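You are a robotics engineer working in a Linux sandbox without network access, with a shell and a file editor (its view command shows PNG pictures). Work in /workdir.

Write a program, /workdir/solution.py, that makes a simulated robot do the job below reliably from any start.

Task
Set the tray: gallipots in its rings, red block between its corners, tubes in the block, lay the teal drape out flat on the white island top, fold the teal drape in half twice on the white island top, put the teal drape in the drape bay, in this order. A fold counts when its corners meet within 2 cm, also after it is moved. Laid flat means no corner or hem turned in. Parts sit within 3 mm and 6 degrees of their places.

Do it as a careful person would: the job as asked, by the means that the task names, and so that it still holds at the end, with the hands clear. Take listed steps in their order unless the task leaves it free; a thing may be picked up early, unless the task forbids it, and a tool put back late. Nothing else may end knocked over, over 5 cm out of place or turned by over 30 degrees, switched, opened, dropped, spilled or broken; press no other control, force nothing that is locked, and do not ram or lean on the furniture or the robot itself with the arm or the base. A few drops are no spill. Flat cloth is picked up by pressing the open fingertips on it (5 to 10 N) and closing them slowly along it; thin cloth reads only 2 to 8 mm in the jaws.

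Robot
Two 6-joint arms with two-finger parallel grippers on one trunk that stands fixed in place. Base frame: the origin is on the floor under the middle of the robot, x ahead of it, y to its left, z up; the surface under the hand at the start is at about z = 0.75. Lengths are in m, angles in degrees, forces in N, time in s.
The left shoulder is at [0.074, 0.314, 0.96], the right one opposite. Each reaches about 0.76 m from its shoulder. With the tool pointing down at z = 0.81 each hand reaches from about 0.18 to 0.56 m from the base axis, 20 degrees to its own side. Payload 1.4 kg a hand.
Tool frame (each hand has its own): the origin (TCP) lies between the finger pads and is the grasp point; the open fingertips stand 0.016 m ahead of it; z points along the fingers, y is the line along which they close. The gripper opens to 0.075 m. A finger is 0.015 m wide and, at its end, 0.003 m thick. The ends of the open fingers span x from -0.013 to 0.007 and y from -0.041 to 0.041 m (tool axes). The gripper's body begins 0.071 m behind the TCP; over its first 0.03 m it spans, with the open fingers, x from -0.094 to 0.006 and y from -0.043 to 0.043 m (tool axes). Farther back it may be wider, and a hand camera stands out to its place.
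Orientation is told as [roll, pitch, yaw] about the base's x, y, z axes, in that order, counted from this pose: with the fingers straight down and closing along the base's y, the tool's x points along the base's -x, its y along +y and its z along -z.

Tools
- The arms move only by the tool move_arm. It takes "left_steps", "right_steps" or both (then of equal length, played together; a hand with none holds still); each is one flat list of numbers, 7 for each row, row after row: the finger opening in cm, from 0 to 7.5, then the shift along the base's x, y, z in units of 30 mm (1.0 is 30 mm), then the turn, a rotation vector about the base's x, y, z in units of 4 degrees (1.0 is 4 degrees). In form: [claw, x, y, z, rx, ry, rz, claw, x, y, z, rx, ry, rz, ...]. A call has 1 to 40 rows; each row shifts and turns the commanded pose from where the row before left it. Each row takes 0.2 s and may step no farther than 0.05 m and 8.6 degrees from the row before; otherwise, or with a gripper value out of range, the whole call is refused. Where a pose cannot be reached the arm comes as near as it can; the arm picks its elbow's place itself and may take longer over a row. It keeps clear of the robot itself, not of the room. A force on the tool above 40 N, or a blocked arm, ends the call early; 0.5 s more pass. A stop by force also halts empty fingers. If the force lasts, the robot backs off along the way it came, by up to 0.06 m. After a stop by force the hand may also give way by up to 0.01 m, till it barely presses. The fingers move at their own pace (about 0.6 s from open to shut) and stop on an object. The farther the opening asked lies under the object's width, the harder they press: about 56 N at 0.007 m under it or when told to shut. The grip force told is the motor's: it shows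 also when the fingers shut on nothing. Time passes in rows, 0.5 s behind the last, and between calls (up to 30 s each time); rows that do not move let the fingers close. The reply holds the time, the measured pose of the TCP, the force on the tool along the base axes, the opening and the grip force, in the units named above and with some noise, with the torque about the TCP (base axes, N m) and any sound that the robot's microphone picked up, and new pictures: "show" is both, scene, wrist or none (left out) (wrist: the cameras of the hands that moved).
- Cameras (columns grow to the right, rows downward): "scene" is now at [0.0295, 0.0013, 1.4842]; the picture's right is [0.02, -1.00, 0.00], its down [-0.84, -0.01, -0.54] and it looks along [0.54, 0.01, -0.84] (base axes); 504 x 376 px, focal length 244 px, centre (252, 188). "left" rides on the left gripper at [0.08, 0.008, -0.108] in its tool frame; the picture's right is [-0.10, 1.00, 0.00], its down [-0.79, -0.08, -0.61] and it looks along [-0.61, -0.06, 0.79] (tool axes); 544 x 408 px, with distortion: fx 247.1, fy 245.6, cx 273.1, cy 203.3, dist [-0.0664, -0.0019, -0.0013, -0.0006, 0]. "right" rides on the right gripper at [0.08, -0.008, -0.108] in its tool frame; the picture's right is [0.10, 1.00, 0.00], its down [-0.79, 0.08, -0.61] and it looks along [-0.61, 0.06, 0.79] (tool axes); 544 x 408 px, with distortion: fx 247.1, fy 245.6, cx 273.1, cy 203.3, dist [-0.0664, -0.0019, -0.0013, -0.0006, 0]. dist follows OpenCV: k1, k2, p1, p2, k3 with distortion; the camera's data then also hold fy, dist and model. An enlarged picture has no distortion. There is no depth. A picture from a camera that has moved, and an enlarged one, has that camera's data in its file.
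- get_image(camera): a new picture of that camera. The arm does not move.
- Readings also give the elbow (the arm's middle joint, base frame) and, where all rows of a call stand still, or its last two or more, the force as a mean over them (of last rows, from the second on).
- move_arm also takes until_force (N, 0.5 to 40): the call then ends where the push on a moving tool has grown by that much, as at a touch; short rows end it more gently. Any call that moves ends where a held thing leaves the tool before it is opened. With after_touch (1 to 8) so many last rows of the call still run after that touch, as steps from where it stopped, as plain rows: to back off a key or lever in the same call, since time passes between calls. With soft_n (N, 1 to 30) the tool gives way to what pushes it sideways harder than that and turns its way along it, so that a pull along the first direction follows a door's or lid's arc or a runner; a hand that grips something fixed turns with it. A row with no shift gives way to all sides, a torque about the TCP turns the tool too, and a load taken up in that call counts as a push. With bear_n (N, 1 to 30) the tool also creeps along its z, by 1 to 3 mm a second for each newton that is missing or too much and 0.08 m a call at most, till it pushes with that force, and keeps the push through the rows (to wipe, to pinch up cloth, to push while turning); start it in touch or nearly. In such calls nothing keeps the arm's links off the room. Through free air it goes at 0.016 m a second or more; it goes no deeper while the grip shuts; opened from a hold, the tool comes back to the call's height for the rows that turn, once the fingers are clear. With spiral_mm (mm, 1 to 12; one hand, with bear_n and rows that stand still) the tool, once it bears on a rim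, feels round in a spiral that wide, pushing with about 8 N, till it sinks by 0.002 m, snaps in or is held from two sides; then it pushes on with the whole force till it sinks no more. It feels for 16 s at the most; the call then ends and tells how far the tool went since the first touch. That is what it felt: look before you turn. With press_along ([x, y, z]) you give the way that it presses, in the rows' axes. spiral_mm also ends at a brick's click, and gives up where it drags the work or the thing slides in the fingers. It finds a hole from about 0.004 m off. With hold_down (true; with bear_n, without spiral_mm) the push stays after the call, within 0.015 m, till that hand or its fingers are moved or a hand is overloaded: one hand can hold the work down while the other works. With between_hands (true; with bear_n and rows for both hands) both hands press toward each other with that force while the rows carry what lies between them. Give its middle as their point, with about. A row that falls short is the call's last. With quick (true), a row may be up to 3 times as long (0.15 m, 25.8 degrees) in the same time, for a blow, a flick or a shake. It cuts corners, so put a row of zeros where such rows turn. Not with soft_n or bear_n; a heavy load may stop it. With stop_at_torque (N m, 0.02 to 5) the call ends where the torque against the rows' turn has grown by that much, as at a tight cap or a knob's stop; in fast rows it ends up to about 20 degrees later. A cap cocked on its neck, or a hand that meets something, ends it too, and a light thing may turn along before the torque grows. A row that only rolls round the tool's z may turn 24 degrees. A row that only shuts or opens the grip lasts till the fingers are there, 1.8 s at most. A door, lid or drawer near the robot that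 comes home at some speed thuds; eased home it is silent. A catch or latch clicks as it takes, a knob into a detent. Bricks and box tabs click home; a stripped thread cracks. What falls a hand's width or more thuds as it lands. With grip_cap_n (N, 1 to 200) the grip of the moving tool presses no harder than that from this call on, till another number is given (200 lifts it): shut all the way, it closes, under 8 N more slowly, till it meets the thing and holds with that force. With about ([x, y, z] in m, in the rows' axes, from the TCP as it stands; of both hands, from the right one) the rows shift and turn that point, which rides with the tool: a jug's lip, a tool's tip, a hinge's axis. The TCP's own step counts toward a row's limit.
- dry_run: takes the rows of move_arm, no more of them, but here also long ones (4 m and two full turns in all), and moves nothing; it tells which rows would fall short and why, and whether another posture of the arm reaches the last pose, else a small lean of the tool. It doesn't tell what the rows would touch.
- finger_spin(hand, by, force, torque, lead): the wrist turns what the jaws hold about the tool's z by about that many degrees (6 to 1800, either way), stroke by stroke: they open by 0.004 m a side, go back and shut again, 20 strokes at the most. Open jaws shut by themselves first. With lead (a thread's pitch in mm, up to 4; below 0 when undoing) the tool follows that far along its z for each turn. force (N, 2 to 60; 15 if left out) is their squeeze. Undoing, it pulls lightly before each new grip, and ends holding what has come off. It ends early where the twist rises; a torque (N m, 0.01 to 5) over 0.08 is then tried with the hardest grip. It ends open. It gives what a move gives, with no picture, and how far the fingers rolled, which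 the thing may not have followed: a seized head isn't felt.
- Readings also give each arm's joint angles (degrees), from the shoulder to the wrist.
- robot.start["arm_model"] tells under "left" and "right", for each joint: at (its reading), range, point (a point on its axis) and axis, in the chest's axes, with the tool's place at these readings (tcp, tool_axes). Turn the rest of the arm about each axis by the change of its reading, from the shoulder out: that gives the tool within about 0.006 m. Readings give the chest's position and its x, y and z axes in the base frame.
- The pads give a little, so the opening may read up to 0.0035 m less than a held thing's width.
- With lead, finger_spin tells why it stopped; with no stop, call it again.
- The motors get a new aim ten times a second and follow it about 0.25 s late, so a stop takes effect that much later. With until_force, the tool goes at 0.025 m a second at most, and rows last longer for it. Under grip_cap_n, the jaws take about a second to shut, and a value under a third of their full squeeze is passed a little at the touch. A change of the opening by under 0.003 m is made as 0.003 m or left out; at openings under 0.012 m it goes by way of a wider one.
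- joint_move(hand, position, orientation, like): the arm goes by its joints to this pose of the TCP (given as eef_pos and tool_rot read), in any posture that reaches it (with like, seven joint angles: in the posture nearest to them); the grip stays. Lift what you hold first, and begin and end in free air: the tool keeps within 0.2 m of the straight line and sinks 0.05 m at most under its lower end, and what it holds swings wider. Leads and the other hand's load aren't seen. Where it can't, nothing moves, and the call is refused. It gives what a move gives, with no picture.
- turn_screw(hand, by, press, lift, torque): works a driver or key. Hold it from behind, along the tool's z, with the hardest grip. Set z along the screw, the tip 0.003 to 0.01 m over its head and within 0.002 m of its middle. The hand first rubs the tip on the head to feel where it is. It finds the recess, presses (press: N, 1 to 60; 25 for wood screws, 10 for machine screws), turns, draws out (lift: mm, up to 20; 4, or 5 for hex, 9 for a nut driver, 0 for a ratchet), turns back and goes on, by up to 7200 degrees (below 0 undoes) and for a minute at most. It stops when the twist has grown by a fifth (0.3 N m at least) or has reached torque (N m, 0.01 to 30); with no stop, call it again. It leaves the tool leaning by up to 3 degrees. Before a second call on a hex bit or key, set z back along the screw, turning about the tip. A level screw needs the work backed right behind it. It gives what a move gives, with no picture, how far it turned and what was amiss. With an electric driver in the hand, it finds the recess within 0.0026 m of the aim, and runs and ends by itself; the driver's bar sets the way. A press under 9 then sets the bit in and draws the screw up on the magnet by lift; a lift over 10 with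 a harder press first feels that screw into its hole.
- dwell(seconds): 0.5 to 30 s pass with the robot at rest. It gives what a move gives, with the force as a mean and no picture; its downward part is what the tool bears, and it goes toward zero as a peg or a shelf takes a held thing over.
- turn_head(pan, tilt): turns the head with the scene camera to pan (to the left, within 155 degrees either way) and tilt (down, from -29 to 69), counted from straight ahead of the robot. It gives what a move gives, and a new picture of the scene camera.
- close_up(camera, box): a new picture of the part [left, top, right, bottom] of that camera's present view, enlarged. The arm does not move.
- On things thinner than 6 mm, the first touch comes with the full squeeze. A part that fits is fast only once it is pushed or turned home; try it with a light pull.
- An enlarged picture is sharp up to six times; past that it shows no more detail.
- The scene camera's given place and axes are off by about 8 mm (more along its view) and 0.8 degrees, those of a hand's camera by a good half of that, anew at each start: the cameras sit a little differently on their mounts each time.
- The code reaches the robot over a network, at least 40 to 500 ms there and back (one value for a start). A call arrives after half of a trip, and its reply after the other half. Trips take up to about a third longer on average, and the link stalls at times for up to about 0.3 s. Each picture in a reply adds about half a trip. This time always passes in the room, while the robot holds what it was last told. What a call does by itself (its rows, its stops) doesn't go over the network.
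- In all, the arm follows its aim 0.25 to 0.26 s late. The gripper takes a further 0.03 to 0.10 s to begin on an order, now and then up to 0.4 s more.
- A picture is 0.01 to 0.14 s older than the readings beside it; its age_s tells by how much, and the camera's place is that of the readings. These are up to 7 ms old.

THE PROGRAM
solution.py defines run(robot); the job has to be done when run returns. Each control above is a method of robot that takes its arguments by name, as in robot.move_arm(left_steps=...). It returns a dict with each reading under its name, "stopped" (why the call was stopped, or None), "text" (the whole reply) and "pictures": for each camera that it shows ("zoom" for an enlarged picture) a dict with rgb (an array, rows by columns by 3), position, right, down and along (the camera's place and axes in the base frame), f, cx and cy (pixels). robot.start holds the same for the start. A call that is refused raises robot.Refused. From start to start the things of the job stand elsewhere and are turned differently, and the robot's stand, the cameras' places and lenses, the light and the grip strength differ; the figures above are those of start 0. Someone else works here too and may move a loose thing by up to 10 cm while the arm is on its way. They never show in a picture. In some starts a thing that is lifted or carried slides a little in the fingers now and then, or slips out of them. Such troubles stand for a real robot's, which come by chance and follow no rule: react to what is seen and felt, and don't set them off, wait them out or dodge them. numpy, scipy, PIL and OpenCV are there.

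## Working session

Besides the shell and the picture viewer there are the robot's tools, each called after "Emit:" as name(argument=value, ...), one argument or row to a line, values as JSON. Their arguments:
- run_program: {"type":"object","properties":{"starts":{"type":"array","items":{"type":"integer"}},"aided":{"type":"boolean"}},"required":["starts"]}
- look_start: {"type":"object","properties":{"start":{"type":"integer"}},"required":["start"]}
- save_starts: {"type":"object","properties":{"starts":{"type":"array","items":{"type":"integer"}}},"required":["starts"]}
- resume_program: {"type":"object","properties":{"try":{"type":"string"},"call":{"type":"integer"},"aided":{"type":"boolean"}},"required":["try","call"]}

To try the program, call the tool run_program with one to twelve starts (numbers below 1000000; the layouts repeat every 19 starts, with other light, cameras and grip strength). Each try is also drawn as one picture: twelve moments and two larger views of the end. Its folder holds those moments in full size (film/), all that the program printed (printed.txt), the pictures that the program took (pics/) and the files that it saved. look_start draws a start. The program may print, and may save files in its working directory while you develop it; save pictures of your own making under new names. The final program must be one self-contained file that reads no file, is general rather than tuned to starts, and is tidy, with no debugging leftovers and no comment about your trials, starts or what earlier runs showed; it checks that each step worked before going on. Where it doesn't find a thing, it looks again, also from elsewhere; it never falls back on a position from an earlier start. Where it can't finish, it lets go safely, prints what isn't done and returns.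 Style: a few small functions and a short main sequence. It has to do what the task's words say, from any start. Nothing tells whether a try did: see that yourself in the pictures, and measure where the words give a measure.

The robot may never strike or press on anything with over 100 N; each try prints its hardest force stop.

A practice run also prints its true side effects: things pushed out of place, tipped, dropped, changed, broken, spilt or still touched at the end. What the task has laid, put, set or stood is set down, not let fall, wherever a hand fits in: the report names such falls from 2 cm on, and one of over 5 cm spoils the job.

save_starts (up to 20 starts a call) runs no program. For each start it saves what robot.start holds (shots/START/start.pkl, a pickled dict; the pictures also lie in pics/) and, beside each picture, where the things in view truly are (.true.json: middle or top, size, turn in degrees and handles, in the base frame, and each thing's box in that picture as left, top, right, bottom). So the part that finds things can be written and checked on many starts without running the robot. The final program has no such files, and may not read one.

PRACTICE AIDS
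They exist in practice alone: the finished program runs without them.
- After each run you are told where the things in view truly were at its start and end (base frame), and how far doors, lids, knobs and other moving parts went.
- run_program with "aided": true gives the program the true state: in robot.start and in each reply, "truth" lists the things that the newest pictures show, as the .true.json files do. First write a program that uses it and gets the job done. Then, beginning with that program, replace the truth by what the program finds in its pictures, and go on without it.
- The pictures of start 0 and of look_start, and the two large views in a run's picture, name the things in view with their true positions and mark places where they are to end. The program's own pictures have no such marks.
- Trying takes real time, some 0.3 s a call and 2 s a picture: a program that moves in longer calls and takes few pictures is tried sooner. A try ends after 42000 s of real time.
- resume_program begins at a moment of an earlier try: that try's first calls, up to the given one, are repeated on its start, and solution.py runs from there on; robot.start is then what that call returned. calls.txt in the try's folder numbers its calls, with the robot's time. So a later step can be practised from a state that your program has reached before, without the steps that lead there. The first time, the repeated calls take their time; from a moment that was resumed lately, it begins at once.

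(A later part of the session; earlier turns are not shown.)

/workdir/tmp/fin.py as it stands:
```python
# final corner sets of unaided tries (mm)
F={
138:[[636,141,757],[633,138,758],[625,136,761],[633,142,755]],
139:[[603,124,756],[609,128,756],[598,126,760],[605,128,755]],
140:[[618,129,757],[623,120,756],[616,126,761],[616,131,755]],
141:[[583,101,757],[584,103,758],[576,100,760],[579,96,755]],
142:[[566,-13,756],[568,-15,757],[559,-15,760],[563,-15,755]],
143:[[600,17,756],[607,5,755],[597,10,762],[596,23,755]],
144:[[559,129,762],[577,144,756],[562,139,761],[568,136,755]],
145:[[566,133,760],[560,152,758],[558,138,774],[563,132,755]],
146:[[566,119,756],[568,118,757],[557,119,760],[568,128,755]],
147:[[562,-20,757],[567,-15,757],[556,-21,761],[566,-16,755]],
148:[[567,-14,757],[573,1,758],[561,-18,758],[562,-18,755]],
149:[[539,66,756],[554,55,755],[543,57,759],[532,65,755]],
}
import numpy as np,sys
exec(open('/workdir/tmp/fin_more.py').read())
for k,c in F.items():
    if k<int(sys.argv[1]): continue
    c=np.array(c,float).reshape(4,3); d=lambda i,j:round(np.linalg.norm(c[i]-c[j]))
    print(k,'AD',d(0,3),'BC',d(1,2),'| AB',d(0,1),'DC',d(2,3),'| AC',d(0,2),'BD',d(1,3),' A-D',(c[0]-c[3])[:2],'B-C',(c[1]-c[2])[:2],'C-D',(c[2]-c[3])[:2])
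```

Emit:
run_program(
  starts=[244,245,246,247,248,249,250,251,252,253,254,255],
)

```text
start 244: the program ran to its end; ended at 256 s after 192 calls; force stops 0; side effects: none; picture: runs/171_start244/film.png
truly, at the start (base frame, m): steel gallipot middle [0.262, 0.363, 0.765], turned -61.0 degrees; steel gallipot middle [0.371, 0.385, 0.765], turned -90.0 degrees; red tube block middle [0.444, 0.384, 0.764], turned -98.0 degrees; flushing tube middle [0.533, 0.353, 0.794], turned -83.0 degrees; flushing tube middle [0.577, 0.358, 0.794], turned -83.0 degrees; teal drape middle [0.407, -0.274, 0.756], its own corners [[0.333, -0.114, 0.751], [0.246, -0.456, 0.751], [0.464, -0.411, 0.751], [0.549, -0.084, 0.751]], 48% lying open; white island top top [0.475, -0.165, 0.75], turned -90.0 degrees; drape bay top [0.486, 0.18, 0.754], turned -90.0 degrees; transfer tray middle [0.428, 0.18, 0.76], turned -90.0 degrees; island labels drawer middle [0.36, 0.115, 0.617], slid to 0.0 (shut 0.0, open 0.361)
truly, at the end (base frame, m): steel gallipot middle [0.299, 0.198, 0.769], turned -77.0 degrees; steel gallipot middle [0.3, 0.268, 0.77], turned -104.0 degrees; red tube block middle [0.299, 0.105, 0.768], turned -90.0 degrees; flushing tube middle [0.349, 0.216, 0.762], turned -179.0 degrees; flushing tube middle [0.299, 0.089, 0.799], turned -139.0 degrees; teal drape middle [0.407, -0.274, 0.756], its own corners [[0.333, -0.114, 0.751], [0.246, -0.456, 0.751], [0.464, -0.411, 0.751], [0.549, -0.084, 0.751]], 48% lying open; white island top top [0.475, -0.165, 0.75], turned -90.0 degrees; drape bay top [0.486, 0.18, 0.754], turned -90.0 degrees; island denuding drawer middle [0.36, -0.495, 0.617], slid to 0.0 (shut 0.0, open 0.361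); yellow carry incubator lid middle [0.329, -0.905, 0.913], turned to -0.0 degrees (shut 0.0, open 95.0); yellow carry incubator middle [0.34, -0.905, 0.838], turned 90.0 degrees
truly, parts that move: island labels drawer slides from 0 (shut) to 361 (open) mm: 0 at the start, 0 to 0 on the way, 0 at the end; island denuding drawer slides from 0 (shut) to 361 (open) mm: 0 at the start, 0 to 0 on the way, 0 at the end; yellow carry incubator lid turns from 0 (shut) to 95 (open) degrees: -0 at the start, -0 to -0 on the way, -0 at the end; island tissue drawer slides from 0 (shut) to 361 (open) mm: 0 at the start, 0 to 0 on the way, 0 at the end; island fourth cable flap turns from 0 (shut) to 95 (open) degrees: -0 at the start, -0 to -0 on the way, -0 at the end
Stopped because no tube was found standing free. Not done: set the tray, lay the drape out flat, fold the drape in half, turn it for the second fold, fold it in half again, put the drape in its bay.

start 245: the program ran to its end; ended at 639 s after 427 calls; force stops 0; side effects: none; picture: runs/171_start245/film.png
truly, at the start (base frame, m): steel gallipot middle [0.27, 0.384, 0.765], turned -102.0 degrees; steel gallipot middle [0.338, 0.396, 0.765], turned 77.0 degrees; red tube block middle [0.433, 0.363, 0.764], turned -89.0 degrees; flushing tube middle [0.504, 0.361, 0.794], turned -74.0 degrees; flushing tube middle [0.546, 0.373, 0.794], turned -74.0 degrees; teal drape middle [0.376, -0.252, 0.756], its own corners [[0.3, -0.092, 0.751], [0.216, -0.435, 0.751], [0.434, -0.387, 0.751], [0.516, -0.061, 0.751]], 48% lying open; white island top top [0.475, -0.165, 0.75], turned -90.0 degrees; drape bay top [0.486, 0.18, 0.754], turned -90.0 degrees; transfer tray middle [0.428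, 0.18, 0.76], turned -90.0 degrees; island labels drawer middle [0.36, 0.115, 0.617], slid to 0.0 (shut 0.0, open 0.361); white tube stand middle [0.525, 0.367, 0.763], turned -74.0 degrees
truly, at the end (base frame, m): steel gallipot middle [0.299, 0.199, 0.769], turned -125.0 degrees; steel gallipot middle [0.299, 0.268, 0.769], turned 58.0 degrees; red tube block middle [0.3, 0.106, 0.768], turned -90.0 degrees; flushing tube middle [0.3, 0.091, 0.799], turned -131.0 degrees; flushing tube middle [0.3, 0.122, 0.799], turned -128.0 degrees; teal drape middle [0.477, 0.183, 0.761], its own corners [[0.554, 0.077, 0.758], [0.564, 0.088, 0.758], [0.551, 0.08, 0.764], [0.557, 0.079, 0.755]], 24% lying open; white island top top [0.475, -0.165, 0.75], turned -90.0 degrees; drape bay top [0.486, 0.18, 0.754], turned -90.0 degrees; island denuding drawer middle [0.36, -0.495, 0.617], slid to 0.0 (shut 0.0, open 0.361); yellow carry incubator lid middle [0.329, -0.905, 0.913], turned to -0.0 degrees (shut 0.0, open 95.0); white tube stand middle [0.524, 0.367, 0.763], turned -74.0 degrees; yellow carry incubator middle [0.34, -0.905, 0.838], turned 90.0 degrees
truly, parts that move: island labels drawer slides from 0 (shut) to 361 (open) mm: 0 at the start, 0 to 0 on the way, 0 at the end; island denuding drawer slides from 0 (shut) to 361 (open) mm: 0 at the start, 0 to 0 on the way, 0 at the end; yellow carry incubator lid turns from 0 (shut) to 95 (open) degrees: -0 at the start, -0 to -0 on the way, -0 at the end; island tissue drawer slides from 0 (shut) to 361 (open) mm: 0 at the start, 0 to 0 on the way, 0 at the end; island blocks drawer slides from 0 (shut) to 361 (open) mm: 0 at the start, 0 to 0 on the way, 0 at the end; island fourth cable flap turns from 0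 (shut) to 95 (open) degrees: -0 at the start, -0 to -0 on the way, -0 at the end; island third cable flap turns from 0 (shut) to 95 (open) degrees: -0 at the start, -0 to -0 on the way, -0 at the end

start 246: the program ran to its end; ended at 779 s after 520 calls; force stops 0; side effects: none; picture: runs/171_start246/film.png
truly, at the start (base frame, m): steel gallipot middle [0.264, 0.394, 0.765], turned 2.0 degrees; steel gallipot middle [0.339, 0.383, 0.765], turned -96.0 degrees; red tube block middle [0.463, 0.364, 0.764], turned -113.0 degrees; flushing tube middle [0.559, 0.379, 0.794], turned -73.0 degrees; flushing tube middle [0.601, 0.392, 0.794], turned -73.0 degrees; teal drape middle [0.411, -0.253, 0.756], its own corners [[0.267, -0.152, 0.751], [0.363, -0.491, 0.751], [0.529, -0.342, 0.751], [0.439, -0.018, 0.751]], 48% lying open; white island top top [0.475, -0.165, 0.75], turned -90.0 degrees; drape bay top [0.486, 0.18, 0.754], turned -90.0 degrees; transfer tray middle [0.428, 0.18, 0.76], turned -90.0 degrees; island labels drawer middle [0.36, 0.115, 0.617], slid to 0.0 (shut 0.0, open 0.361); white tube stand middle [0.58, 0.386, 0.763], turned -73.0 degrees
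truly, at the end (base frame, m): steel gallipot middle [0.299, 0.268, 0.769], turned -22.0 degrees; steel gallipot middle [0.3, 0.197, 0.769], turned -111.0 degrees; red tube block middle [0.299, 0.105, 0.768], turned -90.0 degrees; flushing tube middle [0.299, 0.089, 0.799], turned -129.0 degrees; flushing tube middle [0.299, 0.121, 0.799], turned -130.0 degrees; teal drape middle [0.476, 0.183, 0.762], its own corners [[0.552, 0.073, 0.757], [0.56, 0.084, 0.757], [0.55, 0.081, 0.76], [0.552, 0.078, 0.755]], 24% lying open; white island top top [0.475, -0.165, 0.75], turned -90.0 degrees; drape bay top [0.486, 0.18, 0.754], turned -90.0 degrees; island denuding drawer middle [0.36, -0.495, 0.617], slid to 0.0 (shut 0.0, open 0.361); yellow carry incubator lid middle [0.329, -0.905, 0.913], turned to -0.0 degrees (shut 0.0, open 95.0); yellow carry incubator middle [0.34, -0.905, 0.838], turned 90.0 degrees
truly, parts that move: island labels drawer slides from 0 (shut) to 361 (open) mm: 0 at the start, 0 to 0 on the way, 0 at the end; island denuding drawer slides from 0 (shut) to 361 (open) mm: 0 at the start, 0 to 0 on the way, 0 at the end; yellow carry incubator lid turns from 0 (shut) to 95 (open) degrees: -0 at the start, -0 to -0 on the way, -0 at the end; island tissue drawer slides from 0 (shut) to 361 (open) mm: 0 at the start, 0 to 0 on the way, 0 at the end; island blocks drawer slides from 0 (shut) to 361 (open) mm: 0 at the start, 0 to 0 on the way, 0 at the end; island fourth cable flap turns from 0 (shut) to 95 (open) degrees: -0 at the start, -0 to -0 on the way, -0 at the end; island third cable flap turns from 0 (shut) to 95 (open) degrees: -0 at the start, -0 to -0 on the way, -0 at the end

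start 247: the program ran to its end; ended at 856 s after 499 calls; force stops 0; side effects: none; picture: runs/171_start247/film.png
truly, at the start (base frame, m): steel gallipot middle [0.287, 0.375, 0.765], turned -32.0 degrees; steel gallipot middle [0.36, 0.375, 0.765], turned -90.0 degrees; red tube block middle [0.425, 0.362, 0.764], turned -100.0 degrees; flushing tube middle [0.519, 0.37, 0.794], turned -107.0 degrees; flushing tube middle [0.561, 0.357, 0.794], turned -107.0 degrees; teal drape middle [0.434, -0.245, 0.756], its own corners [[0.354, -0.088, 0.751], [0.28, -0.433, 0.751], [0.496, -0.38, 0.751], [0.569, -0.05, 0.751]], 48% lying open; white island top top [0.475, -0.165, 0.75], turned -90.0 degrees; drape bay top [0.486, 0.18, 0.754], turned -90.0 degrees; transfer tray middle [0.428, 0.18, 0.76], turned -90.0 degrees; island labels drawer middle [0.36, 0.115, 0.617], slid to 0.0 (shut 0.0, open 0.361); white tube stand middle [0.54, 0.363, 0.763], turned -107.0 degrees
truly, at the end (base frame, m): steel gallipot middle [0.3, 0.198, 0.77], turned -49.0 degrees; steel gallipot middle [0.3, 0.268, 0.77], turned -104.0 degrees; red tube block middle [0.299, 0.106, 0.768], turned -90.0 degrees; flushing tube middle [0.3, 0.09, 0.799], turned -170.0 degrees; flushing tube middle [0.299, 0.122, 0.799], turned -163.0 degrees; teal drape middle [0.477, 0.19, 0.763], its own corners [[0.551, 0.084, 0.757], [0.57, 0.098, 0.755], [0.552, 0.086, 0.76], [0.557, 0.09, 0.755]], 23% lying open; white island top top [0.475, -0.165, 0.75], turned -90.0 degrees; drape bay top [0.486, 0.18, 0.754], turned -90.0 degrees; island denuding drawer middle [0.36, -0.495, 0.617], slid to 0.0 (shut 0.0, open 0.361); yellow carry incubator lid middle [0.329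, -0.905, 0.913], turned to -0.0 degrees (shut 0.0, open 95.0); yellow carry incubator middle [0.34, -0.905, 0.838], turned 90.0 degrees; white tube stand middle [0.538, 0.363, 0.763], turned -106.0 degrees
truly, parts that move: island labels drawer slides from 0 (shut) to 361 (open) mm: 0 at the start, 0 to 0 on the way, 0 at the end; island denuding drawer slides from 0 (shut) to 361 (open) mm: 0 at the start, 0 to 0 on the way, 0 at the end; yellow carry incubator lid turns from 0 (shut) to 95 (open) degrees: -0 at the start, -0 to -0 on the way, -0 at the end; island tissue drawer slides from 0 (shut) to 361 (open) mm: 0 at the start, 0 to 0 on the way, 0 at the end; island fourth cable flap turns from 0 (shut) to 95 (open) degrees: -0 at the start, -0 to -0 on the way, -0 at the end; island blocks drawer slides from 0 (shut) to 361 (open) mm: 0 at the start, 0 to 0 on the way, 0 at the end; yellow carry incubator power switch turns from -11 (shut) to 11 (open) degrees: -11 at the start, -11 to -11 on the way, -11 at the end; island third cable flap turns from 0 (shut) to 95 (open) degrees: -0 at the start, -0 to -0 on the way, -0 at the end

start 248: the program ran to its end; ended at 669 s after 442 calls; force stops 0; side effects: none; picture: runs/171_start248/film.png
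truly, at the start (base frame, m): steel gallipot middle [0.282, 0.377, 0.765], turned 84.0 degrees; steel gallipot middle [0.344, 0.351, 0.765], turned -84.0 degrees; red tube block middle [0.429, 0.376, 0.764], turned -93.0 degrees; flushing tube middle [0.496, 0.386, 0.794], turned -88.0 degrees; flushing tube middle [0.54, 0.387, 0.794], turned -88.0 degrees; teal drape middle [0.413, -0.225, 0.756], its own corners [[0.325, -0.072, 0.751], [0.269, -0.42, 0.751], [0.482, -0.356, 0.751], [0.538, -0.023, 0.752]], 47% lying open; white island top top [0.475, -0.165, 0.75], turned -90.0 degrees; drape bay top [0.486, 0.18, 0.754], turned -90.0 degrees; transfer tray middle [0.428, 0.18, 0.76], turned -90.0 degrees; white tube stand middle [0.518, 0.387, 0.763], turned -88.0 degrees; island labels drawer middle [0.36, 0.115, 0.617], slid to 0.0 (shut 0.0, open 0.361)
truly, at the end (base frame, m): steel gallipot middle [0.299, 0.268, 0.769], turned -6.0 degrees; steel gallipot middle [0.3, 0.198, 0.769], turned -118.0 degrees; red tube block middle [0.299, 0.106, 0.768], turned -90.0 degrees; flushing tube middle [0.297, 0.088, 0.799], turned -147.0 degrees; flushing tube middle [0.299, 0.122, 0.799], turned -149.0 degrees; teal drape middle [0.479, 0.188, 0.76], its own corners [[0.558, 0.081, 0.757], [0.562, 0.086, 0.757], [0.553, 0.083, 0.76], [0.556, 0.082, 0.755]], 26% lying open; white island top top [0.475, -0.165, 0.75], turned -90.0 degrees; drape bay top [0.486, 0.18, 0.754], turned -90.0 degrees; island denuding drawer middle [0.36, -0.495, 0.617], slid to 0.0 (shut 0.0, open 0.361); yellow carry incubator lid middle [0.329, -0.905, 0.913], turned to -0.0 degrees (shut 0.0, open 95.0); white tube stand middle [0.516, 0.387, 0.763], turned -88.0 degrees; yellow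 carry incubator middle [0.34, -0.905, 0.838], turned 90.0 degrees; yellow carry incubator power switch middle [0.472, -0.843, 0.807], turned to -11.0 degrees (shut -11.0, open 11.0)
truly, parts that move: island labels drawer slides from 0 (shut) to 361 (open) mm: 0 at the start, 0 to 0 on the way, 0 at the end; island denuding drawer slides from 0 (shut) to 361 (open) mm: 0 at the start, 0 to 0 on the way, 0 at the end; yellow carry incubator lid turns from 0 (shut) to 95 (open) degrees: -0 at the start, -0 to -0 on the way, -0 at the end; island tissue drawer slides from 0 (shut) to 361 (open) mm: 0 at the start, 0 to 0 on the way, 0 at the end; island blocks drawer slides from 0 (shut) to 361 (open) mm: 0 at the start, 0 to 0 on the way, 0 at the end; yellow carry incubator power switch turns from -11 (shut) to 11 (open) degrees: -11 at the start, -11 to -11 on the way, -11 at the end; island fourth cable flap turns from 0 (shut) to 95 (open) degrees: -0 at the start, -0 to -0 on the way, -0 at the end; island third cable flap turns from 0 (shut) to 95 (open) degrees: -0 at the start, -0 to -0 on the way, -0 at the end

start 249: the program ran to its end; ended at 444 s after 306 calls; force stops 0; side effects: none; picture: runs/171_start249/film.png
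truly, at the start (base frame, m): steel gallipot middle [0.286, 0.352, 0.765], turned -104.0 degrees; steel gallipot middle [0.37, 0.327, 0.765], turned -84.0 degrees; red tube block middle [0.484, 0.326, 0.764], turned -111.0 degrees; flushing tube middle [0.573, 0.314, 0.794], turned -62.0 degrees; flushing tube middle [0.612, 0.335, 0.794], turned -62.0 degrees; teal drape middle [0.353, -0.274, 0.756], its own corners [[0.236, -0.142, 0.751], [0.249, -0.494, 0.751], [0.446, -0.39, 0.751], [0.435, -0.053, 0.751]], 48% lying open; white island top top [0.475, -0.215, 0.75], turned -90.0 degrees; drape bay top [0.486, 0.13, 0.754], turned -90.0 degrees; transfer tray middle [0.428, 0.13, 0.76], turned -90.0 degrees; island labels drawer middle [0.36, 0.065, 0.617], slid to 0.0 (shut 0.0, open 0.361)
truly, at the end (base frame, m): steel gallipot middle [0.299, 0.218, 0.769], turned -116.0 degrees; steel gallipot middle [0.299, 0.148, 0.769], turned -90.0 degrees; red tube block middle [0.299, 0.055, 0.768], turned -90.0 degrees; flushing tube middle [0.299, 0.04, 0.799], turned -114.0 degrees; flushing tube middle [0.299, 0.072, 0.799], turned -115.0 degrees; teal drape middle [0.404, -0.211, 0.753], its own corners [[0.494, -0.058, 0.783], [0.469, -0.393, 0.765], [0.46, -0.406, 0.751], [0.538, -0.056, 0.752]], 51% lying open; white island top top [0.475, -0.215, 0.75], turned -90.0 degrees; drape bay top [0.486, 0.13, 0.754], turned -90.0 degrees; island denuding drawer middle [0.36, -0.545, 0.617], slid to 0.0 (shut 0.0, open 0.361)
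truly, parts that move: island labels drawer slides from 0 (shut) to 361 (open) mm: 0 at the start, 0 to 0 on the way, 0 at the end; island denuding drawer slides from 0 (shut) to 361 (open) mm: 0 at the start, 0 to 0 on the way, 0 at the end; yellow carry incubator lid turns from 0 (shut) to 95 (open) degrees: -0 at the start, -0 to -0 on the way, -0 at the end; island tissue drawer slides from 0 (shut) to 361 (open) mm: 0 at the start, 0 to 0 on the way, 0 at the end; island blocks drawer slides from 0 (shut) to 361 (open) mm: 0 at the start, 0 to 0 on the way, 0 at the end; island fourth cable flap turns from 0 (shut) to 95 (open) degrees: -0 at the start, -0 to -0 on the way, -0 at the end; island third cable flap turns from 0 (shut) to 95 (open) degrees: -0 at the start, -0 to -0 on the way, -0 at the end
Stopped because the drape is out of the right arm's reach. Not done: fold the drape in half, turn it for the second fold, fold it in half again, put the drape in its bay.

start 250: the program ran to its end; ended at 725 s after 433 calls; force stops 0; side effects: none; picture: runs/171_start250/film.png
truly, at the start (base frame, m): steel gallipot middle [0.314, 0.423, 0.765], turned 122.0 degrees; steel gallipot middle [0.399, 0.449, 0.765], turned -63.0 degrees; red tube block middle [0.531, 0.421, 0.764], turned -99.0 degrees; flushing tube middle [0.629, 0.447, 0.794], turned -86.0 degrees; flushing tube middle [0.673, 0.45, 0.794], turned -86.0 degrees; teal drape middle [0.429, -0.178, 0.756], its own corners [[0.363, -0.015, 0.751], [0.259, -0.352, 0.751], [0.479, -0.318, 0.751], [0.58, 0.004, 0.751]], 47% lying open; white island top top [0.525, -0.115, 0.75], turned -90.0 degrees; drape bay top [0.536, 0.23, 0.754], turned -90.0 degrees; transfer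 tray middle [0.478, 0.23, 0.76], turned -90.0 degrees; island labels drawer middle [0.41, 0.165, 0.617], slid to 0.0 (shut 0.0, open 0.361)
truly, at the end (base frame, m): steel gallipot middle [0.35, 0.248, 0.769], turned 93.0 degrees; steel gallipot middle [0.35, 0.317, 0.769], turned -89.0 degrees; red tube block middle [0.35, 0.156, 0.768], turned -90.0 degrees; flushing tube middle [0.349, 0.139, 0.799], turned -147.0 degrees; flushing tube middle [0.349, 0.171, 0.799], turned -148.0 degrees; teal drape middle [0.512, 0.249, 0.764], its own corners [[0.592, 0.148, 0.757], [0.6, 0.154, 0.757], [0.595, 0.154, 0.76], [0.584, 0.14, 0.755]], 22% lying open; white island top top [0.525, -0.115, 0.75], turned -90.0 degrees; drape bay top [0.536, 0.23, 0.754], turned -90.0 degrees; yellow carry incubator lid middle [0.379, -0.855, 0.913], turned to -0.0 degrees (shut 0.0, open 95.0); yellow carry incubator middle [0.39, -0.855, 0.838], turned 90.0 degrees; island denuding drawer middle [0.41, -0.445, 0.617], slid to 0.0 (shut 0.0, open 0.361); yellow carry incubator power switch middle [0.522, -0.793, 0.807], turned to -11.0 degrees (shut -11.0, open 11.0); yellow carry incubator latch middle [0.497, -0.855, 0.933], turned to 0.0 degrees (shut 0.0, open 90.0); transfer tray middle [0.478, 0.23, 0.76], turned -90.0 degrees
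truly, parts that move: island labels drawer slides from 0 (shut) to 361 (open) mm: 0 at the start, 0 to 0 on the way, 0 at the end; yellow carry incubator lid turns from 0 (shut) to 95 (open) degrees: -0 at the start, -0 to -0 on the way, -0 at the end; island denuding drawer slides from 0 (shut) to 361 (open) mm: 0 at the start, 0 to 0 on the way, 0 at the end; island tissue drawer slides from 0 (shut) to 361 (open) mm: 0 at the start, 0 to 0 on the way, 0 at the end; yellow carry incubator latch turns from 0 (shut) to 90 (open) degrees: 0 at the start, 0 to 0 on the way, 0 at the end; island blocks drawer slides from 0 (shut) to 361 (open) mm: 0 at the start, 0 to 0 on the way, 0 at the end; yellow carry incubator power switch turns from -11 (shut) to 11 (open) degrees: -11 at the start, -11 to -11 on the way, -11 at the end; island fourth cable flap turns from 0 (shut) to 95 (open) degrees: -0 at the start, -0 to -0 on the way, -0 at the end

start 251: the program ran to its end; ended at 657 s after 413 calls; force stops 1, the hardest at 45 N; side effects: none; picture: runs/171_start251/film.png
truly, at the start (base frame, m): steel gallipot middle [0.306, 0.308, 0.765], turned -158.0 degrees; steel gallipot middle [0.438, 0.328, 0.765], turned -105.0 degrees; red tube block middle [0.497, 0.331, 0.764], turned -91.0 degrees; flushing tube middle [0.553, 0.345, 0.794], turned -90.0 degrees; flushing tube middle [0.597, 0.345, 0.794], turned -90.0 degrees; teal drape middle [0.443, -0.259, 0.756], its own corners [[0.305, -0.148, 0.751], [0.378, -0.493, 0.751], [0.554, -0.357, 0.751], [0.486, -0.026, 0.751]], 47% lying open; white island top top [0.525, -0.215, 0.75], turned -90.0 degrees; drape bay top [0.536, 0.13, 0.754], turned -90.0 degrees; transfer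 tray middle [0.478, 0.13, 0.76], turned -90.0 degrees; island labels drawer middle [0.41, 0.065, 0.617], slid to 0.0 (shut 0.0, open 0.361); white tube stand middle [0.575, 0.345, 0.763], turned -90.0 degrees
truly, at the end (base frame, m): steel gallipot middle [0.35, 0.148, 0.769], turned -161.0 degrees; steel gallipot middle [0.35, 0.218, 0.769], turned -109.0 degrees; red tube block middle [0.35, 0.055, 0.768], turned -89.0 degrees; flushing tube middle [0.35, 0.039, 0.799], turned -147.0 degrees; flushing tube middle [0.35, 0.07, 0.799], turned -146.0 degrees; teal drape middle [0.504, -0.225, 0.756], its own corners [[0.592, -0.326, 0.753], [0.59, -0.326, 0.754], [0.585, -0.327, 0.757], [0.586, -0.322, 0.751]], 26% lying open; white island top top [0.525, -0.215, 0.75], turned -90.0 degrees; drape bay top [0.536, 0.13, 0.754], turned -90.0 degrees; island denuding drawer middle [0.41, -0.545, 0.617], slid to 0.0 (shut 0.0, open 0.361)
truly, parts that move: island labels drawer slides from 0 (shut) to 361 (open) mm: 0 at the start, 0 to 0 on the way, 0 at the end; island denuding drawer slides from 0 (shut) to 361 (open) mm: 0 at the start, 0 to 0 on the way, 0 at the end; island tissue drawer slides from 0 (shut) to 361 (open) mm: 0 at the start, 0 to 0 on the way, 0 at the end; island blocks drawer slides from 0 (shut) to 361 (open) mm: 0 at the start, 0 to 0 on the way, 0 at the end; island fourth cable flap turns from 0 (shut) to 95 (open) degrees: -0 at the start, -0 to -0 on the way, -0 at the end; island third cable flap turns from 0 (shut) to 95 (open) degrees: -0 at the start, -0 to -0 on the way, -0 at the end
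Stopped because the first fold came apart as the drape was turned. Not done: fold it in half again, put the drape in its bay.

start 252: the program ran to its end; ended at 676 s after 417 calls; force stops 0; side effects: none; picture: runs/171_start252/film.png
truly, at the start (base frame, m): steel gallipot middle [0.297, 0.436, 0.765], turned -108.0 degrees; steel gallipot middle [0.391, 0.409, 0.765], turned -100.0 degrees; red tube block middle [0.505, 0.425, 0.764], turned -90.0 degrees; flushing tube middle [0.578, 0.427, 0.794], turned -68.0 degrees; flushing tube middle [0.619, 0.443, 0.794], turned -68.0 degrees; teal drape middle [0.461, -0.187, 0.756], its own corners [[0.399, -0.021, 0.751], [0.286, -0.355, 0.751], [0.508, -0.327, 0.751], [0.617, -0.009, 0.751]], 48% lying open; white island top top [0.525, -0.115, 0.75], turned -90.0 degrees; drape bay top [0.536, 0.23, 0.754], turned -90.0 degrees; transfer tray middle [0.478, 0.23, 0.76], turned -90.0 degrees; island labels drawer middle [0.41, 0.165, 0.617], slid to 0.0 (shut 0.0, open 0.361)
truly, at the end (base frame, m): steel gallipot middle [0.349, 0.318, 0.769], turned -137.0 degrees; steel gallipot middle [0.35, 0.248, 0.769], turned -117.0 degrees; red tube block middle [0.349, 0.156, 0.768], turned -90.0 degrees; flushing tube middle [0.349, 0.14, 0.799], turned -132.0 degrees; flushing tube middle [0.349, 0.171, 0.799], turned -129.0 degrees; teal drape middle [0.529, 0.234, 0.76], its own corners [[0.604, 0.13, 0.757], [0.604, 0.131, 0.758], [0.591, 0.135, 0.761], [0.604, 0.121, 0.755]], 26% lying open; white island top top [0.525, -0.115, 0.75], turned -90.0 degrees; drape bay top [0.536, 0.23, 0.754], turned -90.0 degrees; yellow carry incubator lid middle [0.379, -0.855, 0.913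], turned to -0.0 degrees (shut 0.0, open 95.0); yellow carry incubator middle [0.39, -0.855, 0.838], turned 90.0 degrees; island denuding drawer middle [0.41, -0.445, 0.617], slid to 0.0 (shut 0.0, open 0.361)
truly, parts that move: island labels drawer slides from 0 (shut) to 361 (open) mm: 0 at the start, 0 to 0 on the way, 0 at the end; island denuding drawer slides from 0 (shut) to 361 (open) mm: 0 at the start, 0 to 0 on the way, 0 at the end; yellow carry incubator lid turns from 0 (shut) to 95 (open) degrees: -0 at the start, -0 to -0 on the way, -0 at the end; island tissue drawer slides from 0 (shut) to 361 (open) mm: 0 at the start, 0 to 0 on the way, 0 at the end; island fourth cable flap turns from 0 (shut) to 95 (open) degrees: -0 at the start, -0 to -0 on the way, -0 at the end; island blocks drawer slides from 0 (shut) to 361 (open) mm: 0 at the start, 0 to 0 on the way, 0 at the end; island third cable flap turns from 0 (shut) to 95 (open) degrees: -0 at the start, -0 to -0 on the way, -0 at the end

start 253: the program ran to its end; ended at 684 s after 447 calls; force stops 0; side effects: none; picture: runs/171_start253/film.png
truly, at the start (base frame, m): steel gallipot middle [0.335, 0.45, 0.765], turned -66.0 degrees; steel gallipot middle [0.407, 0.444, 0.765], turned -100.0 degrees; red tube block middle [0.478, 0.443, 0.764], turned -91.0 degrees; flushing tube middle [0.542, 0.437, 0.794], turned -93.0 degrees; flushing tube middle [0.586, 0.435, 0.794], turned -93.0 degrees; teal drape middle [0.432, -0.176, 0.756], its own corners [[0.348, -0.021, 0.751], [0.283, -0.368, 0.751], [0.497, -0.309, 0.751], [0.562, 0.022, 0.751]], 48% lying open; white island top top [0.525, -0.115, 0.75], turned -90.0 degrees; drape bay top [0.536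, 0.23, 0.754], turned -90.0 degrees; transfer tray middle [0.478, 0.23, 0.76], turned -90.0 degrees; island labels drawer middle [0.41, 0.165, 0.617], slid to 0.0 (shut 0.0, open 0.361); white tube stand middle [0.564, 0.436, 0.763], turned -93.0 degrees
truly, at the end (base frame, m): steel gallipot middle [0.349, 0.248, 0.769], turned -95.0 degrees; steel gallipot middle [0.35, 0.317, 0.769], turned -124.0 degrees; red tube block middle [0.35, 0.155, 0.768], turned -89.0 degrees; flushing tube middle [0.351, 0.14, 0.799], turned -160.0 degrees; flushing tube middle [0.35, 0.171, 0.799], turned -157.0 degrees; teal drape middle [0.527, 0.231, 0.759], its own corners [[0.61, 0.126, 0.757], [0.614, 0.127, 0.758], [0.602, 0.133, 0.761], [0.604, 0.129, 0.755]], 25% lying open; white island top top [0.525, -0.115, 0.75], turned -90.0 degrees; drape bay top [0.536, 0.23, 0.754], turned -90.0 degrees; yellow carry incubator lid middle [0.379, -0.855, 0.913], turned to -0.0 degrees (shut 0.0, open 95.0); island denuding drawer middle [0.41, -0.445, 0.617], slid to 0.0 (shut 0.0, open 0.361); yellow carry incubator middle [0.39, -0.855, 0.838], turned 90.0 degrees; white tube stand middle [0.564, 0.436, 0.763], turned -93.0 degrees; yellow carry incubator power switch middle [0.522, -0.793, 0.807], turned to -11.0 degrees (shut -11.0, open 11.0)
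truly, parts that move: island labels drawer slides from 0 (shut) to 361 (open) mm: 0 at the start, 0 to 0 on the way, 0 at the end; island denuding drawer slides from 0 (shut) to 361 (open) mm: 0 at the start, 0 to 0 on the way, 0 at the end; yellow carry incubator lid turns from 0 (shut) to 95 (open) degrees: -0 at the start, -0 to -0 on the way, -0 at the end; island tissue drawer slides from 0 (shut) to 361 (open) mm: 0 at the start, 0 to 0 on the way, 0 at the end; island blocks drawer slides from 0 (shut) to 361 (open) mm: 0 at the start, 0 to 0 on the way, 0 at the end; island fourth cable flap turns from 0 (shut) to 95 (open) degrees: -0 at the start, -0 to -0 on the way, -0 at the end; island third cable flap turns from 0 (shut) to 95 (open) degrees: -0 at the start, -0 to -0 on the way, -0 at the end; yellow carry incubator power switch turns from -11 (shut) to 11 (open) degrees: -11 at the start, -11 to -11 on the way, -11 at the end

start 254: the program ran to its end; ended at 666 s after 418 calls; force stops 0; side effects: none; picture: runs/171_start254/film.png
truly, at the start (base frame, m): steel gallipot middle [0.292, 0.447, 0.765], turned -98.0 degrees; steel gallipot middle [0.354, 0.402, 0.765], turned -90.0 degrees; red tube block middle [0.469, 0.431, 0.764], turned -92.0 degrees; flushing tube middle [0.595, 0.449, 0.794], turned -102.0 degrees; flushing tube middle [0.638, 0.44, 0.794], turned -102.0 degrees; teal drape middle [0.428, -0.198, 0.756], its own corners [[0.322, -0.057, 0.751], [0.308, -0.41, 0.751], [0.512, -0.32, 0.751], [0.527, 0.017, 0.751]], 47% lying open; white island top top [0.525, -0.115, 0.75], turned -90.0 degrees; drape bay top [0.536, 0.23, 0.754], turned -90.0 degrees; transfer tray middle [0.478, 0.23,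 0.76], turned -90.0 degrees; island labels drawer middle [0.41, 0.165, 0.617], slid to 0.0 (shut 0.0, open 0.361)
truly, at the end (base frame, m): steel gallipot middle [0.35, 0.318, 0.769], turned -132.0 degrees; steel gallipot middle [0.35, 0.248, 0.77], turned -105.0 degrees; red tube block middle [0.35, 0.155, 0.768], turned -89.0 degrees; flushing tube middle [0.35, 0.14, 0.799], turned -169.0 degrees; flushing tube middle [0.349, 0.171, 0.799], turned -166.0 degrees; teal drape middle [0.532, 0.236, 0.76], its own corners [[0.617, 0.136, 0.757], [0.612, 0.13, 0.757], [0.604, 0.129, 0.76], [0.611, 0.134, 0.755]], 25% lying open; white island top top [0.525, -0.115, 0.75], turned -90.0 degrees; drape bay top [0.536, 0.23, 0.754], turned -90.0 degrees; yellow carry incubator lid middle [0.379, -0.855, 0.913], turned to -0.0 degrees (shut 0.0, open 95.0); island denuding drawer middle [0.41, -0.445, 0.617], slid to 0.0 (shut 0.0, open 0.361); yellow carry incubator middle [0.39, -0.855, 0.838], turned 90.0 degrees; yellow carry incubator power switch middle [0.522, -0.793, 0.807], turned to -11.0 degrees (shut -11.0, open 11.0)
truly, parts that move: island labels drawer slides from 0 (shut) to 361 (open) mm: 0 at the start, 0 to 0 on the way, 0 at the end; island denuding drawer slides from 0 (shut) to 361 (open) mm: 0 at the start, 0 to 0 on the way, 0 at the end; yellow carry incubator lid turns from 0 (shut) to 95 (open) degrees: -0 at the start, -0 to -0 on the way, -0 at the end; island tissue drawer slides from 0 (shut) to 361 (open) mm: 0 at the start, 0 to 0 on the way, 0 at the end; island blocks drawer slides from 0 (shut) to 361 (open) mm: 0 at the start, 0 to 0 on the way, 0 at the end; island fourth cable flap turns from 0 (shut) to 95 (open) degrees: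 -0 at the start, -0 to -0 on the way, -0 at the end; island third cable flap turns from 0 (shut) to 95 (open) degrees: -0 at the start, -0 to -0 on the way, -0 at the end; yellow carry incubator power switch turns from -11 (shut) to 11 (open) degrees: -11 at the start, -11 to -11 on the way, -11 at the end

start 255: the program ran to its end; ended at 766 s after 400 calls; force stops 0; side effects: none; picture: runs/171_start255/film.png
truly, at the start (base frame, m): steel gallipot middle [0.248, 0.361, 0.765], turned -91.0 degrees; steel gallipot middle [0.371, 0.371, 0.765], turned -70.0 degrees; red tube block middle [0.494, 0.393, 0.764], turned -120.0 degrees; flushing tube middle [0.58, 0.377, 0.794], turned -67.0 degrees; flushing tube middle [0.621, 0.395, 0.794], turned -67.0 degrees; teal drape middle [0.418, -0.247, 0.756], its own corners [[0.322, -0.099, 0.751], [0.283, -0.45, 0.751], [0.492, -0.375, 0.751], [0.533, -0.041, 0.751]], 48% lying open; white island top top [0.475, -0.165, 0.75], turned -90.0 degrees; drape bay top [0.486, 0.18, 0.754], turned -90.0 degrees; transfer tray middle [0.428, 0.18, 0.76], turned -90.0 degrees; island labels drawer middle [0.36, 0.115, 0.617], slid to 0.0 (shut 0.0, open 0.361)
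truly, at the end (base frame, m): steel gallipot middle [0.299, 0.198, 0.769], turned -106.0 degrees; steel gallipot middle [0.299, 0.267, 0.769], turned -82.0 degrees; red tube block middle [0.3, 0.105, 0.768], turned -90.0 degrees; flushing tube middle [0.3, 0.089, 0.799], turned -124.0 degrees; flushing tube middle [0.3, 0.121, 0.799], turned -126.0 degrees; teal drape middle [0.485, 0.196, 0.76], its own corners [[0.571, 0.098, 0.757], [0.575, 0.096, 0.758], [0.565, 0.095, 0.76], [0.568, 0.102, 0.755]], 25% lying open; white island top top [0.475, -0.165, 0.75], turned -90.0 degrees; drape bay top [0.486, 0.18, 0.754], turned -90.0 degrees; island denuding drawer middle [0.36, -0.495, 0.617], slid to 0.0 (shut 0.0, open 0.361); yellow carry incubator lid middle [0.329, -0.905, 0.913], turned to -0.0 degrees (shut 0.0, open 95.0); yellow carry incubator middle [0.34, -0.905, 0.838], turned 90.0 degrees
truly, parts that move: island labels drawer slides from 0 (shut) to 361 (open) mm: 0 at the start, 0 to 0 on the way, 0 at the end; island denuding drawer slides from 0 (shut) to 361 (open) mm: 0 at the start, 0 to 0 on the way, 0 at the end; yellow carry incubator lid turns from 0 (shut) to 95 (open) degrees: -0 at the start, -0 to -0 on the way, -0 at the end; island tissue drawer slides from 0 (shut) to 361 (open) mm: 0 at the start, 0 to 0 on the way, 0 at the end; island blocks drawer slides from 0 (shut) to 361 (open) mm: 0 at the start, 0 to 0 on the way, 0 at the end; island fourth cable flap turns from 0 (shut) to 95 (open) degrees: -0 at the start, -0 to -0 on the way, -0 at the end; island third cable flap turns from 0 (shut) to 95 (open) degrees: -0 at the start, -0 to -0 on the way, -0 at the end
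```

```bash
cd /workdir && cat >> tmp/fin_more.py <<'E'
F[245]=[554,77,758,564,88,758,551,80,764,557,79,755]
F[246]=[552,73,757,560,84,757,550,81,760,552,78,755]
F[247]=[551,84,757,570,98,755,552,86,760,557,90,755]
F[248]=[558,81,757,562,86,757,553,83,760,556,82,755]
F[250]=[592,148,757,600,154,757,595,154,760,584,140,755]
F[252]=[604,130,757,604,131,758,591,135,761,604,121,755]
F[253]=[610,126,757,614,127,758,602,133,761,604,129,755]
F[254]=[617,136,757,612,130,757,604,129,760,611,134,755]
F[255]=[571,98,757,575,96,758,565,95,760,568,102,755]
E
python3 tmp/fin.py 208; tail -50 runs/171_start251/calls.txt | cut -c1-200
```

```text
208 AD 7 BC 17 | AB 6 DC 7 | AC 12 BD 13  A-D [6. 3.] B-C [15.  6.] C-D [-4.  0.]
209 AD 5 BC 11 | AB 11 DC 10 | AC 7 BD 9  A-D [-4. -1.] B-C [10.  2.] C-D [-6.  5.]
211 AD 3 BC 11 | AB 5 DC 10 | AC 8 BD 7  A-D [ 0. -2.] B-C [11.  2.] C-D [-6. -6.]
212 AD 11 BC 13 | AB 5 DC 16 | AC 16 BD 15  A-D [ 1. 11.] B-C [11.  7.] C-D [-14.   7.]
213 AD 9 BC 12 | AB 5 DC 7 | AC 7 BD 14  A-D [6. 7.] B-C [10.  5.] C-D [0. 5.]
214 AD 8 BC 17 | AB 9 DC 5 | AC 8 BD 17  A-D [7. 4.] B-C [13. 10.] C-D [1. 0.]
215 AD 10 BC 6 | AB 9 DC 6 | AC 13 BD 3  A-D [9. 4.] B-C [ 5. -2.] C-D [-3.  0.]
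216 AD 7 BC 16 | AB 11 DC 19 | AC 24 BD 10  A-D [7. 0.] B-C [15.  3.] C-D [-13. -13.]
217 AD 5 BC 17 | AB 9 DC 10 | AC 12 BD 13  A-D [ 1. -5.] B-C [  4. -16.] C-D [-7.  3.]
218 AD 4 BC 8 | AB 17 DC 19 | AC 17 BD 20  A-D [ 1. -3.] B-C [ 6. -4.] C-D [-11. -15.]
219 AD 5 BC 10 | AB 5 DC 9 | AC 8 BD 10  A-D [ 2. -4.] B-C [ 9. -4.] C-D [-5. -5.]
220 AD 6 BC 15 | AB 5 DC 9 | AC 10 BD 8  A-D [ 4. -4.] B-C [14.  4.] C-D [-6. -5.]
221 AD 6 BC 16 | AB 19 DC 14 | AC 12 BD 15  A-D [-3. -3.] B-C [14.  7.] C-D [-9.  7.]
222 AD 9 BC 10 | AB 4 DC 10 | AC 8 BD 8  A-D [-1. -9.] B-C [ 9. -1.] C-D [-7. -6.]
223 AD 2 BC 15 | AB 5 DC 15 | AC 13 BD 4  A-D [-1. -2.] B-C [13.  8.] C-D [-13.  -5.]
224 AD 3 BC 14 | AB 10 DC 14 | AC 13 BD 8  A-D [-1. -3.] B-C [11.  9.] C-D [-13.  -2.]
225 AD 9 BC 8 | AB 4 DC 8 | AC 5 BD 13  A-D [9. 2.] B-C [7. 0.] C-D [6. 1.]
226 AD 4 BC 10 | AB 5 DC 5 | AC 5 BD 9  A-D [ 3. -2.] B-C [ 9. -3.] C-D [-1.  0.]
227 AD 12 BC 13 | AB 12 DC 14 | AC 14 BD 20  A-D [11.  2.] B-C [13.  1.] C-D [ 2. 12.]
228 AD 2 BC 10 | AB 5 DC 7 | AC 7 BD 6  A-D [1. 1.] B-C [ 9. -1.] C-D [-4.  1.]
229 AD 8 BC 13 | AB 8 DC 6 | AC 8 BD 15  A-D [ 8. -2.] B-C [12.  2.] C-D [2. 2.]
230 AD 3 BC 12 | AB 4 DC 8 | AC 9 BD 8  A-D [3. 1.] B-C [11. -2.] C-D [-4.  4.]
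231 AD 6 BC 69 | AB 11 DC 64 | AC 63 BD 16  A-D [1. 6.] B-C [67. -2.] C-D [-59.  16.]
232 AD 2 BC 14 | AB 15 DC 5 | AC 4 BD 15  A-D [-1.  0.] B-C [10.  9.] C-D [-2.  3.]
233 AD 4 BC 14 | AB 5 DC 12 | AC 14 BD 9  A-D [3. 3.] B-C [14.  2.] C-D [-10.   5.]
234 AD 3 BC 7 | AB 3 DC 12 | AC 11 BD 5  A-D [0. 0.] B-C [7. 1.] C-D [-10.  -2.]
235 AD 2 BC 10 | AB 3 DC 9 | AC 9 BD 5  A-D [2. 0.] B-C [9. 0.] C-D [-5.  0.]
236 AD 4 BC 15 | AB 9 DC 9 | AC 11 BD 11  A-D [3. 0.] B-C [15.  3.] C-D [-7.  4.]
237 AD 6 BC 16 | AB 7 DC 15 | AC 9 BD 1  A-D [-5. -4.] B-C [14.  5.] C-D [-13.  -5.]
238 AD 7 BC 9 | AB 2 DC 9 | AC 11 BD 8  A-D [ 7. -1.] B-C [ 6. -6.] C-D [1. 7.]
239 AD 6 BC 13 | AB 8 DC 16 | AC 11 BD 10  A-D [-4. -4.] B-C [13.  0.] C-D [-12. -10.]
240 AD 7 BC 11 | AB 37 DC 35 | AC 32 BD 41  A-D [ 5. -1.] B-C [ 9. -4.] C-D [28. 21.]
241 AD 2 BC 10 | AB 6 DC 9 | AC 8 BD 6  A-D [-1. -1.] B-C [10.  2.] C-D [-6. -6.]
242 AD 17 BC 5 | AB 4 DC 18 | AC 5 BD 21  A-D [10. 14.] B-C [4. 2.] C-D [ 7. 16.]
243 AD 7 BC 9 | AB 6 DC 15 | AC 15 BD 9  A-D [3. 6.] B-C [9. 0.] C-D [-11.   8.]
245 AD 5 BC 16 | AB 15 DC 11 | AC 7 BD 12  A-D [-3. -2.] B-C [13.  8.] C-D [-6.  1.]
246 AD 5 BC 11 | AB 14 DC 6 | AC 9 BD 10  A-D [ 0. -5.] B-C [10.  3.] C-D [-2.  3.]
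247 AD 9 BC 22 | AB 24 DC 8 | AC 4 BD 15  A-D [-6. -6.] B-C [18. 12.] C-D [-5. -4.]
248 AD 3 BC 10 | AB 6 DC 6 | AC 6 BD 7  A-D [ 2. -1.] B-C [9. 3.] C-D [-3.  1.]
250 AD 11 BC 6 | AB 10 DC 18 | AC 7 BD 21  A-D [8. 8.] B-C [5. 0.] C-D [11. 14.]
252 AD 9 BC 14 | AB 1 DC 20 | AC 14 BD 10  A-D [0. 9.] B-C [13. -4.] C-D [-13.  14.]
253 AD 7 BC 14 | AB 4 DC 7 | AC 11 BD 11  A-D [ 6. -3.] B-C [12. -6.] C-D [-2.  4.]
254 AD 7 BC 9 | AB 8 DC 10 | AC 15 BD 5  A-D [6. 2.] B-C [8. 1.] C-D [-7. -5.]
255 AD 5 BC 10 | AB 5 DC 9 | AC 7 BD 10  A-D [ 3. -4.] B-C [10.  1.] C-D [-3. -7.]
364 583.0 s move_arm
365 584.1 s move_arm
366 586.2 s move_arm
367 587.1 s move_arm
368 589.3 s move_arm
369 590.6 s move_arm
370 595.2 s move_arm
371 595.5 s get_image
372 595.8 s get_image
373 597.5 s move_arm
374 597.7 s get_image
375 598.0 s get_image
376 598.4 s close_up
377 599.8 s move_arm
378 600.1 s get_image
379 600.4 s get_image
380 600.7 s close_up
381 602.1 s move_arm
382 602.3 s get_image
383 602.6 s get_image
384 604.7 s move_arm
385 605.8 s move_arm
386 606.0 s get_image
387 607.2 s move_arm
388 608.3 s move_arm
389 610.0 s move_arm
390 612.1 s move_arm
391 613.6 s move_arm
392 619.4 s move_arm
393 621.1 s move_arm
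394 627.5 s move_arm
395 628.7 s turn_head
396 629.0 s close_up
397 632.3 s move_arm
398 633.4 s move_arm
399 635.5 s move_arm
400 636.4 s move_arm
401 638.6 s move_arm
402 643.5 s move_arm
403 644.5 s move_arm
404 646.2 s move_arm
405 650.0 s move_arm
406 651.2 s turn_head
407 651.5 s close_up
408 652.8 s turn_head
409 653.1 s close_up
410 654.2 s move_arm
411 655.1 s move_arm
412 656.0 s move_arm
413 656.9 s move_arm
```

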